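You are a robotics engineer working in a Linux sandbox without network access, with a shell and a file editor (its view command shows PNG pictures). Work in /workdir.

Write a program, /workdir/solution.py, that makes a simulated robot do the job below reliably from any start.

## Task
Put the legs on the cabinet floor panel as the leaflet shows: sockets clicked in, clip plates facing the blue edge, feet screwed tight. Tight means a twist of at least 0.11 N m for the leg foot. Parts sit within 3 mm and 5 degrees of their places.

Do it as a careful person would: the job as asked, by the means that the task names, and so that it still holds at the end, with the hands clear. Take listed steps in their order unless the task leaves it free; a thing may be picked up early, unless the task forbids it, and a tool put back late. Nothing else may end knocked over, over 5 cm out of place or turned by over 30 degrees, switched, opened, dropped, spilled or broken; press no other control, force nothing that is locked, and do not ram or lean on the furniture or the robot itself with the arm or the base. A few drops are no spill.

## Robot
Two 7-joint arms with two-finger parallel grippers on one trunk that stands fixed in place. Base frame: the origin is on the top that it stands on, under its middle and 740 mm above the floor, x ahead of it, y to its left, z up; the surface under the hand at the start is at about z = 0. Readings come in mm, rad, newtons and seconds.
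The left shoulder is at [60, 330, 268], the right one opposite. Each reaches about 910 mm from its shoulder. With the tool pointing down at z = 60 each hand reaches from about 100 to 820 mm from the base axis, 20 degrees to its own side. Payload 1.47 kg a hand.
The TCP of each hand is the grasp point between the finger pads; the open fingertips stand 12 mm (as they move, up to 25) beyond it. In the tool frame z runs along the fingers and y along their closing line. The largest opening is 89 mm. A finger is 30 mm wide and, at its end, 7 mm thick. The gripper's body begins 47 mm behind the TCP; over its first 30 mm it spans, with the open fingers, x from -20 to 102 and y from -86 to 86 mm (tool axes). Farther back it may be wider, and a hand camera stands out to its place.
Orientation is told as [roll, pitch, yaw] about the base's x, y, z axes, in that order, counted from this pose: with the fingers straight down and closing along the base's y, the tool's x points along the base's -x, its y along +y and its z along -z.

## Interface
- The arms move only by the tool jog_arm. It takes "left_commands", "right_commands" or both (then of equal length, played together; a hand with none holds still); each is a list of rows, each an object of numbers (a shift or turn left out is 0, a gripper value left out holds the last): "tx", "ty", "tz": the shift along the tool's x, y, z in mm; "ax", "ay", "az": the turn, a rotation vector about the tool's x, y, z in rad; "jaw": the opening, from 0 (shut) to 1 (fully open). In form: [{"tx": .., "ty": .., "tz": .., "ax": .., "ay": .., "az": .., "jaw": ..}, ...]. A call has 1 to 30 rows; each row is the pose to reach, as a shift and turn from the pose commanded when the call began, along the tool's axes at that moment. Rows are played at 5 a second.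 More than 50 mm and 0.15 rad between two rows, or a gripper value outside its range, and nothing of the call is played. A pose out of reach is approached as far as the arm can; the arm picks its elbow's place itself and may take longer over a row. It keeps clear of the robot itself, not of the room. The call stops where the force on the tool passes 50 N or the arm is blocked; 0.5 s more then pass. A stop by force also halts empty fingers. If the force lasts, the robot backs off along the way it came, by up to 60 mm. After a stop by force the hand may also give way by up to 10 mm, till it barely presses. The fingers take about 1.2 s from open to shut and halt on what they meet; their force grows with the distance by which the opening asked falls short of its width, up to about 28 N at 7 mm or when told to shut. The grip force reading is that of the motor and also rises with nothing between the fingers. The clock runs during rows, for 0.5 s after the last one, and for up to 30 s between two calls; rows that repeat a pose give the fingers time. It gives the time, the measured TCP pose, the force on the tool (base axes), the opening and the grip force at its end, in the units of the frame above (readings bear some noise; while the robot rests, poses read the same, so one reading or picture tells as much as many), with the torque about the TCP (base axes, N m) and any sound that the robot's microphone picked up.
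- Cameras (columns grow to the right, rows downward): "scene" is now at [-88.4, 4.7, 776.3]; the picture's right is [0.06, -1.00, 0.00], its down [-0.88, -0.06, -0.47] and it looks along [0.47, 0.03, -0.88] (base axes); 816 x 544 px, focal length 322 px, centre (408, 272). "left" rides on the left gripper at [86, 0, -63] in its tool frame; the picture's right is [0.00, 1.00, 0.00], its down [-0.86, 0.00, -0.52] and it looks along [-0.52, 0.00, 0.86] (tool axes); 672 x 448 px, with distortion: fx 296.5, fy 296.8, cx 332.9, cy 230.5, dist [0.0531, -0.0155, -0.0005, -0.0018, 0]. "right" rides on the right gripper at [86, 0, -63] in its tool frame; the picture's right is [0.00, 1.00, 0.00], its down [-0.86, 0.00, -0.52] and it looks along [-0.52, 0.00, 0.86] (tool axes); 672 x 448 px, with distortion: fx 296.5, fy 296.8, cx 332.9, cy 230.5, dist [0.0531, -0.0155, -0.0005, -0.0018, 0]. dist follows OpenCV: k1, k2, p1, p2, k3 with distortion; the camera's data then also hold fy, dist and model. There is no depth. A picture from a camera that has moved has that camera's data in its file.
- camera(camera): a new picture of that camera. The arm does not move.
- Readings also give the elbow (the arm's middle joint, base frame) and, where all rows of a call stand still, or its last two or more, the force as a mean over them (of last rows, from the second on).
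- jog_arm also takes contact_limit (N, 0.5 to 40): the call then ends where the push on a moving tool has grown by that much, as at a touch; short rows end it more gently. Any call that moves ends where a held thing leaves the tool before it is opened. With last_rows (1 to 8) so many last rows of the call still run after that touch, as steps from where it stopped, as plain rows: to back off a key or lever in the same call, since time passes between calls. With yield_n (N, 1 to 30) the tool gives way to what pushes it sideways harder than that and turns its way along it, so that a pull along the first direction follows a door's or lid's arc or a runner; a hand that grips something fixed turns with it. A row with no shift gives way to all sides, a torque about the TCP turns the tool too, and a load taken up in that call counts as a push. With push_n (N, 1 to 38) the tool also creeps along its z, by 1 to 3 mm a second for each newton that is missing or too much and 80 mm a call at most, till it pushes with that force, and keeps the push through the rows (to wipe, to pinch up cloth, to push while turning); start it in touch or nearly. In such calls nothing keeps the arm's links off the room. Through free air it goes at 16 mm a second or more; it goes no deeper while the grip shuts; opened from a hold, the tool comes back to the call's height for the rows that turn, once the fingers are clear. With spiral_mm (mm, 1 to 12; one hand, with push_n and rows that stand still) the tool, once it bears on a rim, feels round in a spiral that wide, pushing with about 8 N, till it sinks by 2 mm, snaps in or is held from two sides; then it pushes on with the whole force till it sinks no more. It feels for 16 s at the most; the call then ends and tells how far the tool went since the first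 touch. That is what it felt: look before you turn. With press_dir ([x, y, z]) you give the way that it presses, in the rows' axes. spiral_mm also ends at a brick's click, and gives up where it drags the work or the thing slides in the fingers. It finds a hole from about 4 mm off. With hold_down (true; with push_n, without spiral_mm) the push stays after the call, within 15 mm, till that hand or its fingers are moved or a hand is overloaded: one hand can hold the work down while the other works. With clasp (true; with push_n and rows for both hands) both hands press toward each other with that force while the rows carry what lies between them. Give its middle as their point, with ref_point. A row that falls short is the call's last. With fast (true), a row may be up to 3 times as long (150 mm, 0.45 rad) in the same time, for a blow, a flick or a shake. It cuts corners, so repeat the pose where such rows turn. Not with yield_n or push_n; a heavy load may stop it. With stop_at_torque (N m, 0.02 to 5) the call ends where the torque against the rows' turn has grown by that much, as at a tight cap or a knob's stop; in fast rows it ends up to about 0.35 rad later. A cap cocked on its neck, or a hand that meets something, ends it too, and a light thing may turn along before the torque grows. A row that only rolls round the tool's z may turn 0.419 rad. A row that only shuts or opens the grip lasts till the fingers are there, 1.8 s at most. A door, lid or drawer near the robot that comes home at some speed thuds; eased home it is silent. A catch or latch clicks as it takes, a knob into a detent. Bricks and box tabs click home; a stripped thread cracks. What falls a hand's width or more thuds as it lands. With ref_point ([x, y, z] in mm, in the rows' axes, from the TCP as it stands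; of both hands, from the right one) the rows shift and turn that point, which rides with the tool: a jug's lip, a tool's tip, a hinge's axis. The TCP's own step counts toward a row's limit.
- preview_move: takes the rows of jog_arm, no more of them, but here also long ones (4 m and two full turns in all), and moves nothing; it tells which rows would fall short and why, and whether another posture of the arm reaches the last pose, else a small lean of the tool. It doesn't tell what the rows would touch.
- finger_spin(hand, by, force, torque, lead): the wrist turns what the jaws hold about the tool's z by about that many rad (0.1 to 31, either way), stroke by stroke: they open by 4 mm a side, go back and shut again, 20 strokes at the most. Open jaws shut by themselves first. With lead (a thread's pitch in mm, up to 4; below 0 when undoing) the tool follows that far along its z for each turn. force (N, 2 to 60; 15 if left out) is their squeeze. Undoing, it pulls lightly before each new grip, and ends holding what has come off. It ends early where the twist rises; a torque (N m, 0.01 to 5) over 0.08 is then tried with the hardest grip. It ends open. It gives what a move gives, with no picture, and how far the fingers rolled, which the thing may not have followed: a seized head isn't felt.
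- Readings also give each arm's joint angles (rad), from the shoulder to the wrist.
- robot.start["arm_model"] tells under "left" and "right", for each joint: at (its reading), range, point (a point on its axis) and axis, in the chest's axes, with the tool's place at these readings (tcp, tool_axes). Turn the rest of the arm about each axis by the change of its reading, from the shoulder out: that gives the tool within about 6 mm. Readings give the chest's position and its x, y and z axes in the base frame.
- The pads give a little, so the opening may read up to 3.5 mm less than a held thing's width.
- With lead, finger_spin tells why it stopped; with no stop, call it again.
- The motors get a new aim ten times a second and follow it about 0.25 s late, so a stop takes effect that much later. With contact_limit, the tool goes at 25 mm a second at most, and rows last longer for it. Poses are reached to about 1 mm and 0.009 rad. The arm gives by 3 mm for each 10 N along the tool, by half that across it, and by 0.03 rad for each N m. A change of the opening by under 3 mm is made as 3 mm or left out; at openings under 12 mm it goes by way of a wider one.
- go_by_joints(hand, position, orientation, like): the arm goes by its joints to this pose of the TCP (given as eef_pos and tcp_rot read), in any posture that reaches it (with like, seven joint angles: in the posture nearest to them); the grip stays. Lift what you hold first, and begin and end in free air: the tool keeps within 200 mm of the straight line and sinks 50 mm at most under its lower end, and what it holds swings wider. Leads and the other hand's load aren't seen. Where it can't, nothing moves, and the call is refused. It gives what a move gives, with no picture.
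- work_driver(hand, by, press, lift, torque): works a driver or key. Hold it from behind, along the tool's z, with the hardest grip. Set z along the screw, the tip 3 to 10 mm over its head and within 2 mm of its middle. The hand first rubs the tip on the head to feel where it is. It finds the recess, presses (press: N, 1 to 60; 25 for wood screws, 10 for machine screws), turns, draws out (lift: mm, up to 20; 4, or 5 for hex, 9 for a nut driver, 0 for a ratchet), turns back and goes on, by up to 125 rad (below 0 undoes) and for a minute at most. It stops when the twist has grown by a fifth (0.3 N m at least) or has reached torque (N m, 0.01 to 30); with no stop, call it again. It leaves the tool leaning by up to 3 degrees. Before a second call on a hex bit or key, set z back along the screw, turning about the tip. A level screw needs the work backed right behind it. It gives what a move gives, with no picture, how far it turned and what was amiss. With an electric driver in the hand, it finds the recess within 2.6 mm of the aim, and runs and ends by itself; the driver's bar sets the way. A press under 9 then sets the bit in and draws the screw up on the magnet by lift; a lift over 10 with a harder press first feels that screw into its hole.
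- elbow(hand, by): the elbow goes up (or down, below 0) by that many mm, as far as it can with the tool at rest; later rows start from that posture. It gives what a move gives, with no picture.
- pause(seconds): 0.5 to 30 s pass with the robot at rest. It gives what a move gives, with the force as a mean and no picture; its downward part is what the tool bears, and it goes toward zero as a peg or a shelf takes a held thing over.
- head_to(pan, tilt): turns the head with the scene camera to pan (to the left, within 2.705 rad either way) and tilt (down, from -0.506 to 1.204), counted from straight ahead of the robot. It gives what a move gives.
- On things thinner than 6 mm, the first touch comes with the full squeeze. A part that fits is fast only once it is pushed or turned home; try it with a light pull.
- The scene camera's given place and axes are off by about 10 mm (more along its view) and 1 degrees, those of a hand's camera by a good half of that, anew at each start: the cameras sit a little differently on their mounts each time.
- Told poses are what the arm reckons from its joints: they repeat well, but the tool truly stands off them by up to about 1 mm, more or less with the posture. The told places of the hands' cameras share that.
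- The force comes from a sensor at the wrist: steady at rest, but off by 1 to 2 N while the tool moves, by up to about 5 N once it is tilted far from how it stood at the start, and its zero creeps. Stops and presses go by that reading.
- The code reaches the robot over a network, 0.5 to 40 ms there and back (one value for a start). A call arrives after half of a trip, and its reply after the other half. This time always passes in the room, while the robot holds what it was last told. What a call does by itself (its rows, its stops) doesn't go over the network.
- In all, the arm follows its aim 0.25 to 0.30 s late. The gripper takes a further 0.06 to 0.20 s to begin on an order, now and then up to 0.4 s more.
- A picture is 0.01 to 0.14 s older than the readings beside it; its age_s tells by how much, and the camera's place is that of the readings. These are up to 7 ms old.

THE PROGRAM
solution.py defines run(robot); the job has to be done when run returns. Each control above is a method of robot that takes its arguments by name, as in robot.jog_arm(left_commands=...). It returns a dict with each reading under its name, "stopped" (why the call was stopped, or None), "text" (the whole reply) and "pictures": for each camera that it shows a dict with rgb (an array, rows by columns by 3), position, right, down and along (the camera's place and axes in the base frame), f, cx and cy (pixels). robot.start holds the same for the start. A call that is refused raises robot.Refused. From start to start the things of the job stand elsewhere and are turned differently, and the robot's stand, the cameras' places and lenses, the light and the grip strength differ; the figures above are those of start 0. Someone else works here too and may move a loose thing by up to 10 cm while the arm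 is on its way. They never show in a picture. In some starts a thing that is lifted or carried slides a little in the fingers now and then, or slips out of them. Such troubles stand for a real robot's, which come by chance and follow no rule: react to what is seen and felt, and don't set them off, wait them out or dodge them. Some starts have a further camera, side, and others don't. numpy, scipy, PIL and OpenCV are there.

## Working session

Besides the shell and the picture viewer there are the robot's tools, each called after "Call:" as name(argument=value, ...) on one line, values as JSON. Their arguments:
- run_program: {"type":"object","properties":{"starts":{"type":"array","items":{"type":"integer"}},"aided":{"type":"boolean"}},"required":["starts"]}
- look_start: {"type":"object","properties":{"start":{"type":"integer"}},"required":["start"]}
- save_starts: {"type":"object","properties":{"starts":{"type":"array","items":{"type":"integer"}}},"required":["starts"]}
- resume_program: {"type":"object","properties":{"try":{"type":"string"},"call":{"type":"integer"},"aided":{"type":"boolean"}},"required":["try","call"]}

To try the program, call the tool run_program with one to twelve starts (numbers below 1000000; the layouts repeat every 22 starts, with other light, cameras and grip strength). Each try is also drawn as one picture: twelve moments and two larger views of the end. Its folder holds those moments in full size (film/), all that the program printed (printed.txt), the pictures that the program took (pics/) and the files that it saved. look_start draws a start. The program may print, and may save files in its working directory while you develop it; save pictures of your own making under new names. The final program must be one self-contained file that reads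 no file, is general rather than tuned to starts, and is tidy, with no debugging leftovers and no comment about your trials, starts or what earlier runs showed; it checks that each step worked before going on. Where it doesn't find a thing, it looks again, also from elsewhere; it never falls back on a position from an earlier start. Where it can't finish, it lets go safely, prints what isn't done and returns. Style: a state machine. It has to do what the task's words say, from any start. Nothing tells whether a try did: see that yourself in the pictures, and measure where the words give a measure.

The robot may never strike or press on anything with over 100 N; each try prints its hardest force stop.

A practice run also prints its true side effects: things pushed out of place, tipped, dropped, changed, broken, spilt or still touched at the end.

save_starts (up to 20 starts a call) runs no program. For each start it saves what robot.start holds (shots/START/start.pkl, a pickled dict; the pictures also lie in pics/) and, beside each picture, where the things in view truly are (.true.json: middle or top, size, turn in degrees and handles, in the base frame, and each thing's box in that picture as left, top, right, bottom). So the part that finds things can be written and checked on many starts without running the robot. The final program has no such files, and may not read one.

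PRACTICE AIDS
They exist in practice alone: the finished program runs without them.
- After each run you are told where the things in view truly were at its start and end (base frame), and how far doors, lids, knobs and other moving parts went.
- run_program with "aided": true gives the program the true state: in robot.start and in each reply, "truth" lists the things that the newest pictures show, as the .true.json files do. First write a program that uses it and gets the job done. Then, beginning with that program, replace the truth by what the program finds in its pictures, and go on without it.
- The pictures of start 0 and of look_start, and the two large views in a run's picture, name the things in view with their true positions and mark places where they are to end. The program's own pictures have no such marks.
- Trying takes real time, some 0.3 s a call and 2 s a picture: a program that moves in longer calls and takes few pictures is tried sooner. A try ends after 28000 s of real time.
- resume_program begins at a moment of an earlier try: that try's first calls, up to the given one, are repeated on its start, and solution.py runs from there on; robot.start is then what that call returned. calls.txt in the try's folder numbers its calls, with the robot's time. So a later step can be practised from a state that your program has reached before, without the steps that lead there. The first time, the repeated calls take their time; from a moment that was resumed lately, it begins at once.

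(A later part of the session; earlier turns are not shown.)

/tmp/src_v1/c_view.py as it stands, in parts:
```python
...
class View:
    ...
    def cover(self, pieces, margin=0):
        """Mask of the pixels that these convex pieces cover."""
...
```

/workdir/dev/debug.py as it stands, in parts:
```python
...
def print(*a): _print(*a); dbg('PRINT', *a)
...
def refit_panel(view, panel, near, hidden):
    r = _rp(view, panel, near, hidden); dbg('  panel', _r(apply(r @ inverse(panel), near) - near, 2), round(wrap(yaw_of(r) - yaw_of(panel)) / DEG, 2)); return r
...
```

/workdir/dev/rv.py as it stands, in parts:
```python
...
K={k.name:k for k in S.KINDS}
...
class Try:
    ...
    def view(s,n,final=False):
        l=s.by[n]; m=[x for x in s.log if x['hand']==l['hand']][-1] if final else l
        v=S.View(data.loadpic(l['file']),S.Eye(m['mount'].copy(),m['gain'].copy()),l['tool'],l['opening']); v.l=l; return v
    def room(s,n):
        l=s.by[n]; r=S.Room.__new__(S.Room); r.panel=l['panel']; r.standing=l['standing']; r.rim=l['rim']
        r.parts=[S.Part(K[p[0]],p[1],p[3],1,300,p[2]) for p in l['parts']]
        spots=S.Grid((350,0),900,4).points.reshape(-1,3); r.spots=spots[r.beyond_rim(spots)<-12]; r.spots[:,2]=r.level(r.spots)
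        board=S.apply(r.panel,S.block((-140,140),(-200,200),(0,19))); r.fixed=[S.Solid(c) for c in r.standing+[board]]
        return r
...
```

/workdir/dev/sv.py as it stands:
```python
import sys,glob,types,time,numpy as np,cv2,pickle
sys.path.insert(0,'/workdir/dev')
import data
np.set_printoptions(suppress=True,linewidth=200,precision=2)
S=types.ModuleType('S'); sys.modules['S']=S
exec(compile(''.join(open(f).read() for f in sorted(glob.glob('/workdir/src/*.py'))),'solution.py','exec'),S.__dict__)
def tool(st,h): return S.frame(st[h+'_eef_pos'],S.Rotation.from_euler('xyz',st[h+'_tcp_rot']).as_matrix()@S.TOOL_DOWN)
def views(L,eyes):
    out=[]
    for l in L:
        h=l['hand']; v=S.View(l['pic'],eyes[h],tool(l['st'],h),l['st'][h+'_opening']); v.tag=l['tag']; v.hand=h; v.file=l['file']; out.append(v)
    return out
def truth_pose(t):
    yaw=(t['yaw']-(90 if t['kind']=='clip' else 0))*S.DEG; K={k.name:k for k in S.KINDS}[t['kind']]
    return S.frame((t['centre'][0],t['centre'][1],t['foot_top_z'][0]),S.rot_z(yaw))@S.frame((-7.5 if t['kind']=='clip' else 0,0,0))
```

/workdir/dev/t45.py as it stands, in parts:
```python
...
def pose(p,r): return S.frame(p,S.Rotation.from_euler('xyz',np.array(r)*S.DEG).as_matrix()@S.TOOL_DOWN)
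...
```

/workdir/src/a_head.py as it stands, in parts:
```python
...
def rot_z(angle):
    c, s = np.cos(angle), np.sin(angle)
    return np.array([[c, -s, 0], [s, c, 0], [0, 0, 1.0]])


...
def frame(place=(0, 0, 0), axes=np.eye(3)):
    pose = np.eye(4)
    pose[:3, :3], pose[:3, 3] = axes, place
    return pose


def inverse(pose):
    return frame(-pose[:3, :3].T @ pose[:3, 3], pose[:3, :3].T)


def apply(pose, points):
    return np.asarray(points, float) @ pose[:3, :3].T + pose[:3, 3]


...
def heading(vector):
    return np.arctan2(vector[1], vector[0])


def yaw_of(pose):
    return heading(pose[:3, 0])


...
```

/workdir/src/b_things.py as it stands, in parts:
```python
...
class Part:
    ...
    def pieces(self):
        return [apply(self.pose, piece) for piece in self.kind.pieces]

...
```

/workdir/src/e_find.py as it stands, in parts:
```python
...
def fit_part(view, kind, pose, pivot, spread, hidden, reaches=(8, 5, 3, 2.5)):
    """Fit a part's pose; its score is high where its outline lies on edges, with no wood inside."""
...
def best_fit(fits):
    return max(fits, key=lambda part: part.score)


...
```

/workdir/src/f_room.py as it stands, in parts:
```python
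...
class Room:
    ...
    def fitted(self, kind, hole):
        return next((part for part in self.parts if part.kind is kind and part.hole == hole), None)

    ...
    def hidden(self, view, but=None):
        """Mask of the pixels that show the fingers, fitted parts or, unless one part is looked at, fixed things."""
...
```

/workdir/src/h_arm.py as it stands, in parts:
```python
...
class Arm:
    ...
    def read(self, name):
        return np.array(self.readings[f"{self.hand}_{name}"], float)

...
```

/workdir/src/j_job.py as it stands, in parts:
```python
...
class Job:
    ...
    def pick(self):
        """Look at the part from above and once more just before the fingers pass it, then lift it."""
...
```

View /workdir/view/a.png

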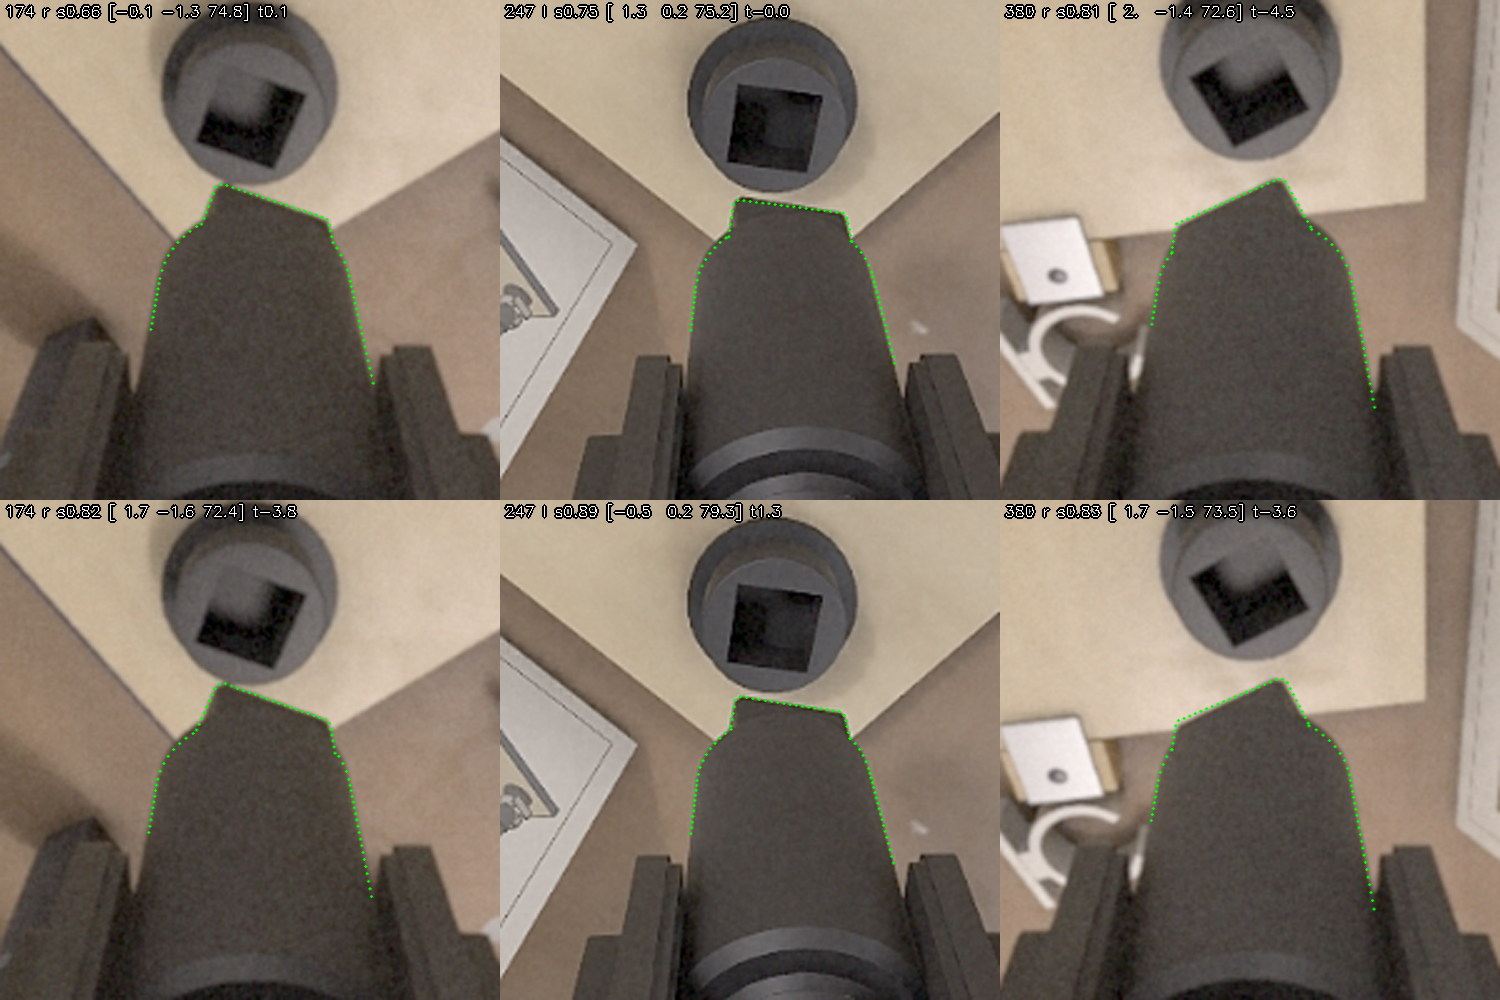

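```bash
cd /workdir/dev && grep -l spiral ../runs/*/*.txt x*.py 2>/dev/null | head; cat > t47.py <<'E'
"""Collect carries: lift view, first aim view, and the TCP pose when the part was in."""
from rv import *
import re,os
def carries(tag):
    T=Try(tag); L=open(T.d+'/debug.txt').read().split('\n'); out=[]; cur=None; last=None
    for i,ln in enumerate(L):
        m=re.match(r'\s+(\d+) t\d+ \w \w+.*?\[(\S+) (\S+) (\S+)\] \[(\S+) (\S+) (\S+)\] F\[(\S+) (\S+) (\S+)\]',ln)
        if m: last=np.array(m.groups()[1:],float)
        m=re.match(r'\s+(\d+) look',ln)
        if m:
            l=T.by[int(m.group(1))]
            if l['load'] and l['state']=='pick': cur=dict(tag=tag,T=T,lift=l['n'],aim=None,hole=hole,fails=0)
            if l['state']=='aim' and cur and cur['aim'] is None: cur['aim']=l['n']
        m=re.match(r'== pick.* hole (\w+)',ln)
        if m: hole=eval(m.group(1))
        if 'did not go in' in ln and cur: cur['fails']+=1
        if re.match(r'== (click|let_go|start_thread)',ln) and cur and cur['aim']:
            cur['end']=last; out.append(cur); cur=None
    return out
def evaluate(c,measure):
    T=c['T']; v0,v1=T.view(c['lift']),T.view(c['aim']); name,pose=v0.l['load']; kind=K[name]; room=T.room(c['aim'])
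    load=S.Part(kind,pose.copy()); first=pose.copy()
    for v in (v0,v1): info=measure(v,load,first)
    hid=room.hidden(v1)|v1.cover([S.apply(v1.tool,p) for p in load.pieces()],5)
    hole=room.hole(c['hole']); motion=S.refit_panel(v1,room.panel,hole[:3,3]+S.UP*19,hid)@S.inverse(room.panel); seat=motion@hole
    if kind is S.LEG:
        so=room.fitted(S.SOCKET,c['hole']); hid=room.hidden(v1,so)|v1.cover([S.apply(v1.tool,p) for p in load.pieces()],5)
        seat=S.fit_part(v1,S.SOCKET,motion@so.pose,motion@so.pose,(.4,.4,3,.01,.01,0),hid).pose
    e=c['end']; P=S.frame(e[:3],S.Rotation.from_euler('xyz',e[3:6]*S.DEG).as_matrix()@S.TOOL_DOWN)
    err=(P@load.pose)[:3,3]-seat[:3,3]; hd=S.heading(P[:3,0]); err=S.rot_z(-hd)@err
    return kind,err[0],err[1],(P@load.pose)[2,3]-kind.seat,info,load.pose[:3,3]-first[:3,3]
def starts(view,load):
    p=view.tool@load.pose
    return [p@S.frame(axes=S.rot_z(a*S.DEG)) for a in ((0,18,36,54,72) if load.kind is S.LEG else (0,))],S.frame(S.apply(view.tool,(0,0,14)),view.tool[:3,:3]),{S.LEG:.3,S.CLIP:.05}.get(load.kind,0)
def old(view,load,first):
    st,piv,tw=starts(view,load); k=load.kind
    f=S.best_fit(S.fit_part(view,k,s,piv,(.5,.2,.4,0,.004,tw),view.fingers,(6,4,2.5,2.5)) for s in st)
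    g=S.fit_part(view,k,f.pose,piv,(3,.3,4,0,.08,tw),view.fingers,(24,16,8,4,2.5)); w='t'
    if g.score>f.score+.15: f=g; w='F'
    load.pose=S.inverse(view.tool)@f.pose; return f'{w}{f.score:.2f}'
def three(view,load,first,sy=1.0,m1=.06,m2=.2):
    st,piv,tw=starts(view,load); k=load.kind
    f=S.best_fit(S.fit_part(view,k,s,piv,(.5,sy,.4,0,.004,tw),view.fingers,(6,4,2.5,2.5)) for s in st)
    base=st[0]@S.frame(axes=S.rot_z(S.yaw_of(S.inverse(st[0])@f.pose)))
    g=S.fit_part(view,k,base,piv,(.5,sy,5,0,.008,tw),view.fingers,(16,8,4,2.5,2.5))
    h=S.fit_part(view,k,base,piv,(3,sy,4,0,.08,tw),view.fingers,(24,16,8,4,2.5))
    s,w,f=max((f.score,'t',f),(g.score-m1,'S',g),(h.score-m2,'F',h),key=lambda x:x[0])
    load.pose=S.inverse(view.tool)@f.pose; return f'{w}{f.score:.2f}'
if __name__=='__main__':
    tags=[os.path.basename(d) for d in sorted(glob.glob('/workdir/runs/02[56]_*'))]; R=[]
    for tag in tags:
        for c in carries(tag):
            r=[evaluate(c,m) for m in (old,three)]; R.append(r)
            if max(np.hypot(x[1],x[2]) for x in r)>1.4 or r[0][4][0]!='t' or r[1][4][0]!='t':
                print(tag[2:],c['aim'],r[0][0].name[:4],'f%d'%c['fails'],' | '.join(f"{x[1]:+.1f} {x[2]:+.1f} z{x[3]:+.1f} {x[4]} {x[5].round(1)}" for x in r),flush=True)
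    for k in S.KINDS:
        for j in (0,1):
            E=np.array([r[j][1:4] for r in R if r[j][0] is k]); print(k.name,j,len(E),'mean',E.mean(0),'sd',E.std(0))
E
timeout 570 python3 t47.py
```

```text
../runs/014_start0/printed.txt
5_start11 66 sock f0 +0.7 +0.5 z+0.8 F0.87 [ 0.2 -0.5  6.7] | +0.3 +0.5 z+0.6 S0.88 [-0.1 -0.5  6.9]
5_start11 162 sock f0 -0.0 -0.4 z+1.7 F0.72 [ 0.9 -0.4  1.9] | -0.9 -0.3 z+1.3 S0.73 [ 0.1 -0.5  2.3]
5_start5 176 leg f0 +1.8 -0.9 z+1.9 t0.74 [ 0.9 -0.2 -1.8] | +0.8 -0.7 z+0.2 t0.72 [-0.2 -0.4 -0.1]
5_start5 200 leg f0 +1.8 +0.3 z+2.8 t0.87 [ 2.  -0.6 -2.6] | +0.2 +0.4 z+0.2 t0.94 [ 0.4 -0.8  0. ]
6_start101 153 sock f0 -0.9 +0.0 z+1.3 F0.89 [ 0.4 -0.1  2.5] | -1.0 +0.0 z+1.2 S0.89 [ 0.2 -0.1  2.6]
6_start103 174 leg f1 -0.3 +0.8 z+3.4 F0.82 [ 0.8 -1.6 -2.6] | -2.2 +0.9 z+1.0 t0.69 [-0.8 -1.7 -0.1]
6_start103 380 leg f1 -1.0 +0.4 z+3.2 t0.81 [ 1.5 -1.4 -2.6] | -3.0 +0.6 z+0.9 t0.70 [-0.2 -1.7 -0.1]
6_start104 215 leg f0 +0.7 -0.1 z-0.0 t0.67 [-1.2 -0.1  0.7] | +1.6 +0.3 z+0.9 t0.60 [-0.3 -0.5 -0.1]
6_start104 411 clip f0 -1.6 -1.2 z+6.1 t0.49 [0.  0.6 0.6] | -1.7 -1.3 z+6.1 t0.48 [-0.   0.8  0.6]
6_start106 92 sock f2 -4.1 -0.6 z-0.6 t0.84 [-2.8  0.2  3.7] | -3.7 -0.4 z-0.5 t0.86 [-2.6  0.1  3.5]
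6_start11 90 sock f0 -2.2 +0.4 z+0.4 F0.88 [-2.7 -0.   2.3] | +0.5 +0.5 z+1.2 t0.70 [-0.7 -0.1  0.3]
6_start11 165 sock f0 +0.2 +0.8 z+1.6 F0.94 [0.6 0.1 4.9] | -0.2 +0.8 z+1.4 S0.94 [0.2 0.1 5.1]
socket 0 47 mean [-0.19  0.14  0.8 ] sd [0.81 0.51 0.39]
socket 1 47 mean [-0.15  0.17  0.81] sd [0.72 0.5  0.35]
leg 0 36 mean [0.19 0.05 0.66] sd [0.54 0.48 0.87]
leg 1 36 mean [0.06 0.07 0.46] sd [0.77 0.48 0.41]
clip 0 12 mean [-0.32  0.31  5.3 ] sd [0.5  0.64 1.61]
clip 1 12 mean [-0.31  0.21  5.27] sd [0.52 0.67 1.59]
foot 0 20 mean [ 0.25 -0.05  8.74] sd [0.37 0.42 0.25]
foot 1 20 mean [ 0.27 -0.05  8.75] sd [0.38 0.41 0.26]
```

```bash
cd /workdir; wc -l src/*.py; cat src/a_head.py src/b_things.py
```

```text
  148 src/a_head.py
   93 src/b_things.py
  122 src/c_view.py
  122 src/d_panel.py
  144 src/e_find.py
  122 src/f_room.py
  122 src/g_body.py
  264 src/h_arm.py
  218 src/i_plan.py
  472 src/j_job.py
 1827 total
"""Fit the levelling legs to the cabinet floor panel.

The hand cameras find the panel, calibrate themselves on it and find the loose parts. A state
machine then takes the parts in the leaflet's order (sockets, legs, clips, feet): it looks at a
part closely, picks it, measures how it lies in the fingers, sets it in by feel and checks the
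result. Lengths are in mm, angles in rad, poses are 4 x 4 matrices in the base frame.
"""
from collections import Counter
from contextlib import suppress
from dataclasses import dataclass, field, replace
from functools import cache

import cv2
import numpy as np
from scipy.ndimage import map_coordinates
from scipy.optimize import least_squares
from scipy.spatial import ConvexHull
from scipy.spatial.transform import Rotation

# ------------------------------------------------------------------------------------ geometry

HANDS = ("left", "right")
UP = np.array([0.0, 0.0, 1.0])
TOOL_DOWN = np.diag([-1.0, 1.0, -1.0])
QUARTER = np.pi / 2
DEG = np.pi / 180


def rot_y(angle):
    c, s = np.cos(angle), np.sin(angle)
    return np.array([[c, 0, s], [0, 1.0, 0], [-s, 0, c]])


def rot_z(angle):
    c, s = np.cos(angle), np.sin(angle)
    return np.array([[c, -s, 0], [s, c, 0], [0, 0, 1.0]])


def turn(vector):
    return cv2.Rodrigues(np.asarray(vector, float))[0]


def turn_vector(axes):
    return Rotation.from_matrix(axes).as_rotvec()


def frame(place=(0, 0, 0), axes=np.eye(3)):
    pose = np.eye(4)
    pose[:3, :3], pose[:3, 3] = axes, place
    return pose


def inverse(pose):
    return frame(-pose[:3, :3].T @ pose[:3, 3], pose[:3, :3].T)


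def apply(pose, points):
    return np.asarray(points, float) @ pose[:3, :3].T + pose[:3, 3]


def shifted(pose, offset):
    return frame(pose[:3, 3] + offset, pose[:3, :3])


def heading(vector):
    return np.arctan2(vector[1], vector[0])


def yaw_of(pose):
    return heading(pose[:3, 0])


def tilt_of(pose):
    return np.arccos(np.clip(pose[2, 2], -1, 1))


def wrap(angle, period=2 * np.pi):
    return (angle + period / 2) % period - period / 2


def unit(vector):
    return vector / np.maximum(np.linalg.norm(vector, axis=-1, keepdims=True), 1e-9)


def flat_distance(a, b):
    return np.hypot(a[0] - b[0], a[1] - b[1])


def line(start, goal, step, angle=0.12):
    """Poses along the straight way to the goal, the start left out."""
    shift, twist = goal[:3, 3] - start[:3, 3], turn_vector(goal[:3, :3] @ start[:3, :3].T)
    count = int(max(1, np.ceil(np.linalg.norm(shift) / step), np.ceil(np.linalg.norm(twist) / angle)))
    return [frame(start[:3, 3] + shift * k, turn(twist * k) @ start[:3, :3]) for k in np.arange(1, count + 1) / count]


def row_count(start, goal):
    """About how many rows the way between two poses takes."""
    angle = np.arccos(np.clip((np.sum(start[:3, :3] * goal[:3, :3]) - 1) / 2, -1, 1))
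    return max(np.linalg.norm(goal[:3, 3] - start[:3, 3]) / 46, angle / 0.14)


def row(shift, twist=(0, 0, 0)):
    """One row of jog_arm."""
    return dict(zip(("tx", "ty", "tz", "ax", "ay", "az"), map(float, (*shift, *twist))))


def circle(radius, height, count=40):
    angles = np.linspace(0, 2 * np.pi, count, endpoint=False)
    return np.stack([radius * np.cos(angles), radius * np.sin(angles), np.full(count, height)], 1)


def rings(*profile):
    """Corners of a convex solid of revolution, given as (radius, height) pairs."""
    return np.vstack([circle(radius, height) for radius, height in profile])


def block(xs, ys, zs):
    return np.array([[x, y, z] for x in xs for y in ys for z in zs], float)


def studs(*profile):
    """A few points on each of these (radius, height) circles."""
    return np.vstack([circle(radius, height, 10) for radius, height in profile])


def ring_sectors(inner, outer, height, span, count):
    """Convex pieces of a C-shaped ring whose gap faces -x."""
    angles = np.linspace(-span, span, count + 1)
    return [np.array([[r * np.cos(a), r * np.sin(a), z] for a in pair for r in (inner, outer) for z in (0, height)])
            for pair in zip(angles, angles[1:])]


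class Solid:
    """A convex obstacle."""

    def __init__(self, corners):
        self.planes = np.unique(ConvexHull(corners).equations.round(3), axis=0)
        self.low, self.high = corners.min(0), corners.max(0)

    def gaps(self, points):
        """Distances of the points from it, never told too large."""
        gaps = np.linalg.norm(np.maximum(np.maximum(self.low - points, points - self.high), 0), axis=-1)
        near = gaps < 90
        outside = (points[near] @ self.planes[:, :3].T + self.planes[:, 3]).max(-1, initial=-np.inf)
        gaps[near] = np.where(gaps[near] > 0, np.maximum(outside, gaps[near]), outside)
        return gaps


# ---------------------------------------------------------------------------------- the things

PANEL_HALF = np.array([140.0, 200.0])
PANEL_TOP = 19.0
HOLE_RADIUS = 17.6
# Panel frame: x runs from the blue edge to the back. The two front holes come first.
HOLES = np.array([[-85.0, 140.0], [-85.0, -140.0], [85.0, 140.0], [85.0, -140.0]])
CLAMPS = [block((-half, half), (side * inner, side * 225), (0, top))
          for side in (1, -1) for half, inner, top in ((20, 200, 19), (15, 185, 24))]
LEAFLET = np.vstack([block((-96.5, 96.5), (-210, 210), (0,)), block((38, 42), (-210, 210), (265,))])


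@dataclass(eq=False)
class Kind:
    """A sort of part. Its frame has the origin in the middle of its underside."""
    name: str
    count: int
    height: float
    darkness: float       # how much darker than wood it is; below 0 it is lighter
    pieces: list          # convex pieces of its shape
    inner: np.ndarray     # points that lie just inside it
    marks: np.ndarray     # points at which it is surely dark, or surely light
    width: float          # where it is gripped
    tips: float           # height of the fingertips in the grip
    rim: float            # height of its underside where it meets the rim of its place
    seat: float           # height of its underside in its place
    slack: float          # how far above that it may stop when it is lowered

    def __post_init__(self):
        self.solid = Solid(np.vstack(self.pieces))


SOCKET = Kind("socket", 4, 35, 0.5,
              [rings((17.2, 0), (17.2, 10.5)), rings((28.6, 10.5), (28.6, 15.5)), rings((22.6, 15.5), (22.6, 35))],
              studs((14, 2), (26, 13), (20, 33)), studs((7, 35)), width=46, tips=18.5, rim=19, seat=8.5, slack=5)
TENON = np.vstack([block((-half + a, half - a), (-half + b, half - b), (z,))
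                   for half, z in ((11.7, 0), (12.6, 1.5), (12.6, 18)) for a, b in ((0, 1), (1, 0))])
LEG = Kind("leg", 4, 105, 0.5,
           [TENON, rings((18.7, 18), (18.7, 78), (16, 81)), rings((14, 81), (14, 102), (12, 105))],
           studs((10, 3), (16, 22), (16, 50), (16, 76), (11, 102)), studs((14, 30), (14, 70)),
           width=38, tips=51, rim=43.5, seat=26, slack=3)
CLIP_TOP = np.vstack([circle(22, 19, 24)[np.r_[0:10, 15:24]], block((33,), np.linspace(-22, 22, 9), (19,))])
CLIP = Kind("clip", 2, 20, -0.25,
            ring_sectors(19.9, 24.1, 20, 150 * DEG, 14) + [block((22, 31), (-8, 8), (0, 20)), block((30.5, 35), (-25, 25), (0, 20))],
            CLIP_TOP, CLIP_TOP, width=48, tips=13, rim=106, seat=43.5, slack=3)
FOOT = Kind("foot", 4, 38, 0.0, [rings((20, 0), (20, 26)), rings((27, 26), (27, 37), (26.5, 38))],
            studs((16, 3), (24, 28), (24, 37)), studs((18, 38), (8, 38)), width=53, tips=21, rim=131, seat=106, slack=14)
KINDS = (SOCKET, LEG, CLIP, FOOT)


@dataclass(eq=False)
class Part:
    kind: Kind
    pose: np.ndarray
    score: float = 1.0        # how well its outline agreed with the picture
    shown: float = 1.0        # the share of its outline that the picture showed
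    seen_from: float = 0.0    # distance of the camera that measured it, counted larger the less was shown
    hole: int = None          # where it is fitted, or None while it is loose
    fast: bool = False        # a socket has clicked, a foot is tight
    done: bool = False        # it was seen to sit as it should
    tried: list = field(default_factory=list)    # tool poses from which it could not be made out or gripped

    def pieces(self):
        return [apply(self.pose, piece) for piece in self.kind.pieces]

    def middle(self):
        return apply(self.pose, UP * self.kind.height / 2)

    def was_tried(self, pose):
        return any(row_count(pose, old) < 6 for old in self.tried)

    def gaps(self, points):
        return self.kind.solid.gaps(apply(inverse(self.pose), points))


def finger_reach(opening):
    """How far the fingertips stand beyond the TCP."""
    return np.sqrt(55.0 ** 2 - (opening / 2 - 8.9) ** 2) - 30.0


def finger_pieces(opening):
    """Convex pieces of the fingers and their links, in the tool frame."""
    pad, tip = opening / 2, finger_reach(opening)
    elbow_y, elbow_z = 56 + 0.35 * opening, tip - 73 - 0.08 * opening
    pieces = []
    for side in (1, -1):
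        pieces.append(block((-15, 15), (side * pad, side * (pad + 7)), (tip - 10, tip)))
        pieces.append(block((-16, 16), (side * pad, side * (pad + 15)), (tip - 45, tip - 9)))
        pieces.append(np.vstack([block((-17, 17), (side * pad, side * (pad + 19)), (tip - 40,)),
                                 block((-17, 17), (side * max(pad - 16, 0), side * elbow_y), (elbow_z,))]))
    return pieces
```

```bash
cd /workdir; cat src/c_view.py src/d_panel.py
```

```text
# ------------------------------------------------------------------------------------ pictures

@dataclass
class Eye:
    """What has been learnt about one hand camera."""
    mount: np.ndarray = field(default_factory=lambda: np.zeros(6))   # shift and turn from the told place
    gain: np.ndarray = field(default_factory=lambda: np.full(3, 1 / 150))   # brings the panel to PANEL_COLOUR


PANEL_COLOUR = np.array([1.17, 1.04, 0.82])


def ramp(values, low, high):
    return np.clip((values - low) / (high - low), 0, 1)


def sample(image, pixels, outside=0.0):
    return map_coordinates(image, [pixels[..., 1], pixels[..., 0]], order=1, cval=outside)


def paint(mask, pixels, value=1):
    """Fill the convex hull of the pixels."""
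    hull = cv2.convexHull(np.round(np.clip(pixels, -4000, 4000) * 16).astype(np.int32))
    cv2.fillConvexPoly(mask, hull, value, shift=4)


class View:
    """A picture of a hand camera with its geometry and its colour classes."""

    def __init__(self, picture, eye, tool, opening):
        self.rgb, self.eye, self.tool, self.opening = picture["rgb"], eye, tool, opening
        u, _, v = np.linalg.svd(np.array([picture["right"], picture["down"], picture["along"]]).T)
        self.told = frame(picture["position"], u @ v)
        self.focal = np.array([picture["f"], picture.get("fy", picture["f"])])
        self.middle = np.array([picture["cx"], picture["cy"]]) - 0.5
        self.lens = picture.get("dist", (0, 0, 0, 0, 0))
        self.refresh()

    def aim(self, mount):
        pose = self.told @ frame(mount[:3], turn(mount[3:6]))
        self.centre, self.axes = pose[:3, 3], pose[:3, :3]
        return self

    def refresh(self):
        """Take over the eye's present calibration."""
        self.aim(self.eye.mount)
        image = cv2.GaussianBlur(self.rgb.astype(np.float32), (0, 0), 0.6) * self.eye.gain.astype(np.float32)
        self.bright = image.mean(2)
        self.warm = image[..., 0] - image[..., 2]
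        self.wood = ramp(cv2.GaussianBlur(self.warm, (0, 0), 0.6) / np.maximum(self.bright, 0.34), 0.2, 0.28)
        weight = cv2.blur(self.wood, (81, 81)) + 0.03
        tone = self.bright * weight / (cv2.blur(self.wood * np.minimum(self.bright, 0.65), (81, 81)) + 0.03 * 0.55)
        self.light = (1 - self.wood) * ramp(tone, 0.6, 0.8)
        self.dark = (1 - self.wood) * (1 - ramp(tone, 0.8, 1.05))
        self.fingers = self.cover([apply(self.tool, piece) for piece in finger_pieces(self.opening)], 4)

    def distort(self, plane):
        k1, k2, p1, p2, k3 = self.lens
        x, y = plane[..., 0], plane[..., 1]
        rr = np.minimum(x * x + y * y, 2.6)
        scale = 1 + rr * (k1 + rr * (k2 + rr * k3))
        return np.stack([x * scale + 2 * p1 * x * y + p2 * (rr + 2 * x * x),
                         y * scale + p1 * (rr + 2 * y * y) + 2 * p2 * x * y], -1)

    def project(self, points):
        local = (points - self.centre) @ self.axes
        return self.distort(local[..., :2] / np.maximum(local[..., 2:], 1)) * self.focal + self.middle

    def on_level(self, pixels, height):
        """Where the rays of these pixels meet a level plane."""
        bent = (pixels - self.middle) / self.focal
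        plane = bent.copy()
        for _ in range(5):
            plane += bent - self.distort(plane)
        rays = np.concatenate([plane, np.ones_like(plane[..., :1])], -1) @ self.axes.T
        return self.centre + rays * (height - self.centre[2]) / np.minimum(rays[..., 2:], -1e-3)

    def cover(self, pieces, margin=0):
        """Mask of the pixels that these convex pieces cover."""
        mask = np.zeros(self.bright.shape, np.uint8)
        for piece in pieces:
            ahead = piece[(piece - self.centre) @ self.axes[:, 2] > 15]
            if len(ahead) > 2:
                paint(mask, self.project(ahead))
        return cv2.dilate(mask, np.ones((2 * margin + 1,) * 2, np.uint8)) if margin else mask

    def shows(self, pixels, hidden=None):
        """Which of the pixels lie in the picture and are not hidden."""
        rows, columns = self.bright.shape
        u, v = np.round(pixels[..., 0]).astype(int), np.round(pixels[..., 1]).astype(int)
        inside = (u >= 4) & (u < columns - 4) & (v >= 4) & (v < rows - 4)
        hidden = self.fingers if hidden is None else hidden
        return inside & (hidden[np.clip(v, 0, rows - 1), np.clip(u, 0, columns - 1)] == 0)

    def find_edges(self, image, pixels, normals, reach):
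        """For each pixel, the offset along its normal at which the image rises most, and that rise."""
        steps = np.arange(-reach - 1, reach + 1.01, 0.5)
        along = np.stack([-normals[:, 1], normals[:, 0]], 1)[:, None]
        line = pixels[:, None] + normals[:, None] * steps[:, None]
        profile = sum(sample(image, line + along * k) for k in (-1, 0, 1)) / 3
        rise, steps = profile[:, 4:] - profile[:, :-4], steps[2:-2]
        peak = (rise * (1 - 0.4 * (steps / reach) ** 2)).argmax(1)
        top = rise[np.arange(len(peak)), peak]
        weight = np.clip(rise - 0.7 * top[:, None], 0, None) * (np.abs(steps - steps[peak, None]) < 2.1)
        offsets = (weight * steps).sum(1) / np.maximum(weight.sum(1), 1e-9)
        return offsets, np.where((peak > 0) & (peak < len(steps) - 1), top, 0.0)


class Grid:
    """A square patch of the table top, cut into cells."""

    def __init__(self, middle, half, cell):
        steps = np.arange(-half, half + cell / 2, cell)
        self.cell = cell
        self.points = np.stack(np.meshgrid(middle[0] + steps, middle[1] + steps, [0.0], indexing="ij"), -1)[:, :, 0]

    def read(self, view, image, height, hidden=None):
        """The image as it lies on a level plane, and where it is seen."""
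        pixels = view.project(self.points + UP * height).astype(np.float32)
        return cv2.remap(image, pixels, None, cv2.INTER_LINEAR), view.shows(pixels, hidden).astype(np.float32)


# ----------------------------------------------------------------------------------- the panel

def search_panel(views):
    """Rough pose of the bright wooden rectangle in these views, and how well it stands out."""
    grid = Grid((350, 0), 500, 5)
    total, seen = 0, 1e-3
    for view in views:
        table = np.median(view.bright[view.wood > 0.5]) if (view.wood > 0.5).any() else 1.0
        value, shown = grid.read(view, view.wood * ramp(view.bright / min(table, 0.62), 1.0, 1.5), PANEL_TOP)
        total, seen = total + value * shown, seen + shown
    shade = ((total - 0.45 * seen) / np.maximum(seen, 1)).astype(np.float32)
    offsets = Grid((0, 0), 290, 5).points
    best = (-1.0, None)
    for yaw in np.arange(-90, 90, 2) * DEG:
        beyond = (np.abs(offsets @ rot_z(yaw))[..., :2] - PANEL_HALF).max(-1)
        inside, around = beyond < 0, (beyond > 0) & (beyond < 40)
        score = cv2.filter2D(shade, -1, inside / inside.sum() - around / around.sum(), borderType=cv2.BORDER_CONSTANT)
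        cell = np.unravel_index(score.argmax(), score.shape)
        if score[cell] > best[0]:
            best = (score[cell], frame(grid.points[cell], rot_z(yaw)))
    return best[1], best[0]


def panel_outline():
    """Points on the holes' rims and the panel's edges, their normals into the wood, and which are edges."""
    points = [circle(HOLE_RADIUS, PANEL_TOP, 32) + (*hole, 0) for hole in HOLES]
    normals = [circle(1, 0, 32)] * 4
    long_side = np.linspace(-190, 190, 36)
    short_side = np.r_[np.linspace(-132, -36, 12), np.linspace(36, 132, 12)]
    for sign in (-1, 1):
        points += [block([sign * PANEL_HALF[0]], long_side, [PANEL_TOP]), block(short_side, [sign * PANEL_HALF[1]], [PANEL_TOP])]
        normals += [np.tile([-sign, 0, 0], (36, 1)), np.tile([0, -sign, 0], (24, 1))]
    points = np.vstack(points)
    return points, np.vstack(normals), np.arange(len(points)) >= 4 * 32


PANEL_POINTS, PANEL_NORMALS, PANEL_EDGE = panel_outline()


def match_panel(view, panel, reach, hidden=None):
    """Indices of the outline points that the view shows, the pixels found for them, and their normals."""
    points, inward = apply(panel, PANEL_POINTS), PANEL_NORMALS @ panel[:3, :3].T
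    pixels = view.project(points)
    along = unit(view.project(points + np.cross(UP, inward)) - pixels)
    normals = np.stack([-along[:, 1], along[:, 0]], 1)
    normals *= np.sign(((view.project(points + inward) - pixels) * normals).sum(1))[:, None]
    side_face_seen = PANEL_EDGE & (((view.centre - points) * inward).sum(1) < -10)
    use = np.flatnonzero(view.shows(pixels, hidden) & ~side_face_seen & (np.linalg.norm(points - view.centre, axis=1) < 640))
    offsets, rise = view.find_edges(view.bright, pixels[use], normals[use], reach)
    good = rise > 0.04
    return use[good], (pixels[use] + normals[use] * offsets[:, None])[good], normals[use][good]


def calibrate(views, panel):
    """Fit the panel's pose and the cameras' mounts to the panel's outline.

    Gives the panel's pose and the share of the outline points found that agree with the fit."""
    eyes = list({id(view.eye): view.eye for view in views}.values())
    slots = [3 + 6 * [id(eye) for eye in eyes].index(id(view.eye)) for view in views]
    values = np.concatenate([panel[:2, 3], [yaw_of(panel)]] + [eye.mount for eye in eyes])
    spread = np.tile([6, 6, 6, 0.012, 0.012, 0.012], len(eyes))

    def pose_of(v):
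        return frame((v[0], v[1], 0), rot_z(v[2]))

    def misses(v, matches):
        points = apply(pose_of(v), PANEL_POINTS)
        return np.concatenate([((view.aim(v[slot:slot + 6]).project(points[use]) - found) * normals).sum(1)
                               for view, slot, (use, found, normals) in zip(views, slots, matches)] + [v[3:] / spread])

    for reach in (16, 10, 5, 3, 2.5):
        matches = [match_panel(view.aim(values[slot:slot + 6]), pose_of(values), reach) for view, slot in zip(views, slots)]
        fit = least_squares(misses, values, args=(matches,), loss="cauchy", f_scale=reach / 6, x_scale="jac", max_nfev=10)
        values = fit.x
    for index, eye in enumerate(eyes):
        eye.mount = values[3 + 6 * index:9 + 6 * index]
    panel = pose_of(values)
    spots = apply(panel, block(np.linspace(-100, 100, 12), np.linspace(-100, 100, 12), [PANEL_TOP]))
    for eye in eyes:
        colours = []
        for view in (view for view in views if view.eye is eye):
            pixels = view.aim(eye.mount).project(spots)
            u, v = np.round(pixels[view.shows(pixels)]).astype(int).T
            colours.append(view.rgb[v, u])
        if len(np.vstack(colours)) > 30:
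            eye.gain = PANEL_COLOUR / np.vstack(colours).mean(0)
    for view in views:
        view.refresh()
    return panel, np.mean(np.abs(fit.fun) < 1)


def refit_panel(view, panel, near, hidden):
    """The panel's pose as this one view shows it, true above all close to the given point."""
    spread, values = np.array([1.5, 1.5, 0.25, 0.003]), np.zeros(4)

    def pose_of(v):
        return frame(near + v[:3], rot_z(v[3])) @ frame(-near) @ panel

    def misses(v, use, found, normals):
        points = apply(pose_of(v), PANEL_POINTS[use])
        weight = 0.4 / np.hypot(1, np.linalg.norm(points - near, axis=1) / 90)
        return np.r_[((view.project(points) - found) * normals).sum(1) * weight, 0.3 * v / spread]

    for reach in (5, 2.5):
        values = least_squares(misses, values, args=match_panel(view, pose_of(values), reach, hidden),
                               loss="cauchy", f_scale=reach / 10, x_scale=spread, max_nfev=10).x
    return pose_of(values)


def face_blue_edge(views, panel):
    """The panel's pose, turned if need be so that the blue edge, with FRONT printed along it, lies at -x."""
    ink = {}
    for sign in (-1, 1):
        strip = apply(panel, block(sign * np.arange(102, 132), np.arange(-40, 40), [PANEL_TOP]))
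        shares = []
        for view in views:
            pixels = view.project(strip)
            if view.shows(pixels).mean() > 0.9:
                values = sample(view.bright, pixels[view.shows(pixels)])
                shares.append(np.mean(values < 0.7 * np.percentile(values, 80)))
        ink[sign] = np.median(shares) if shares else 0.0
    return panel if ink[-1] >= ink[1] else panel @ frame(axes=rot_z(np.pi))
```

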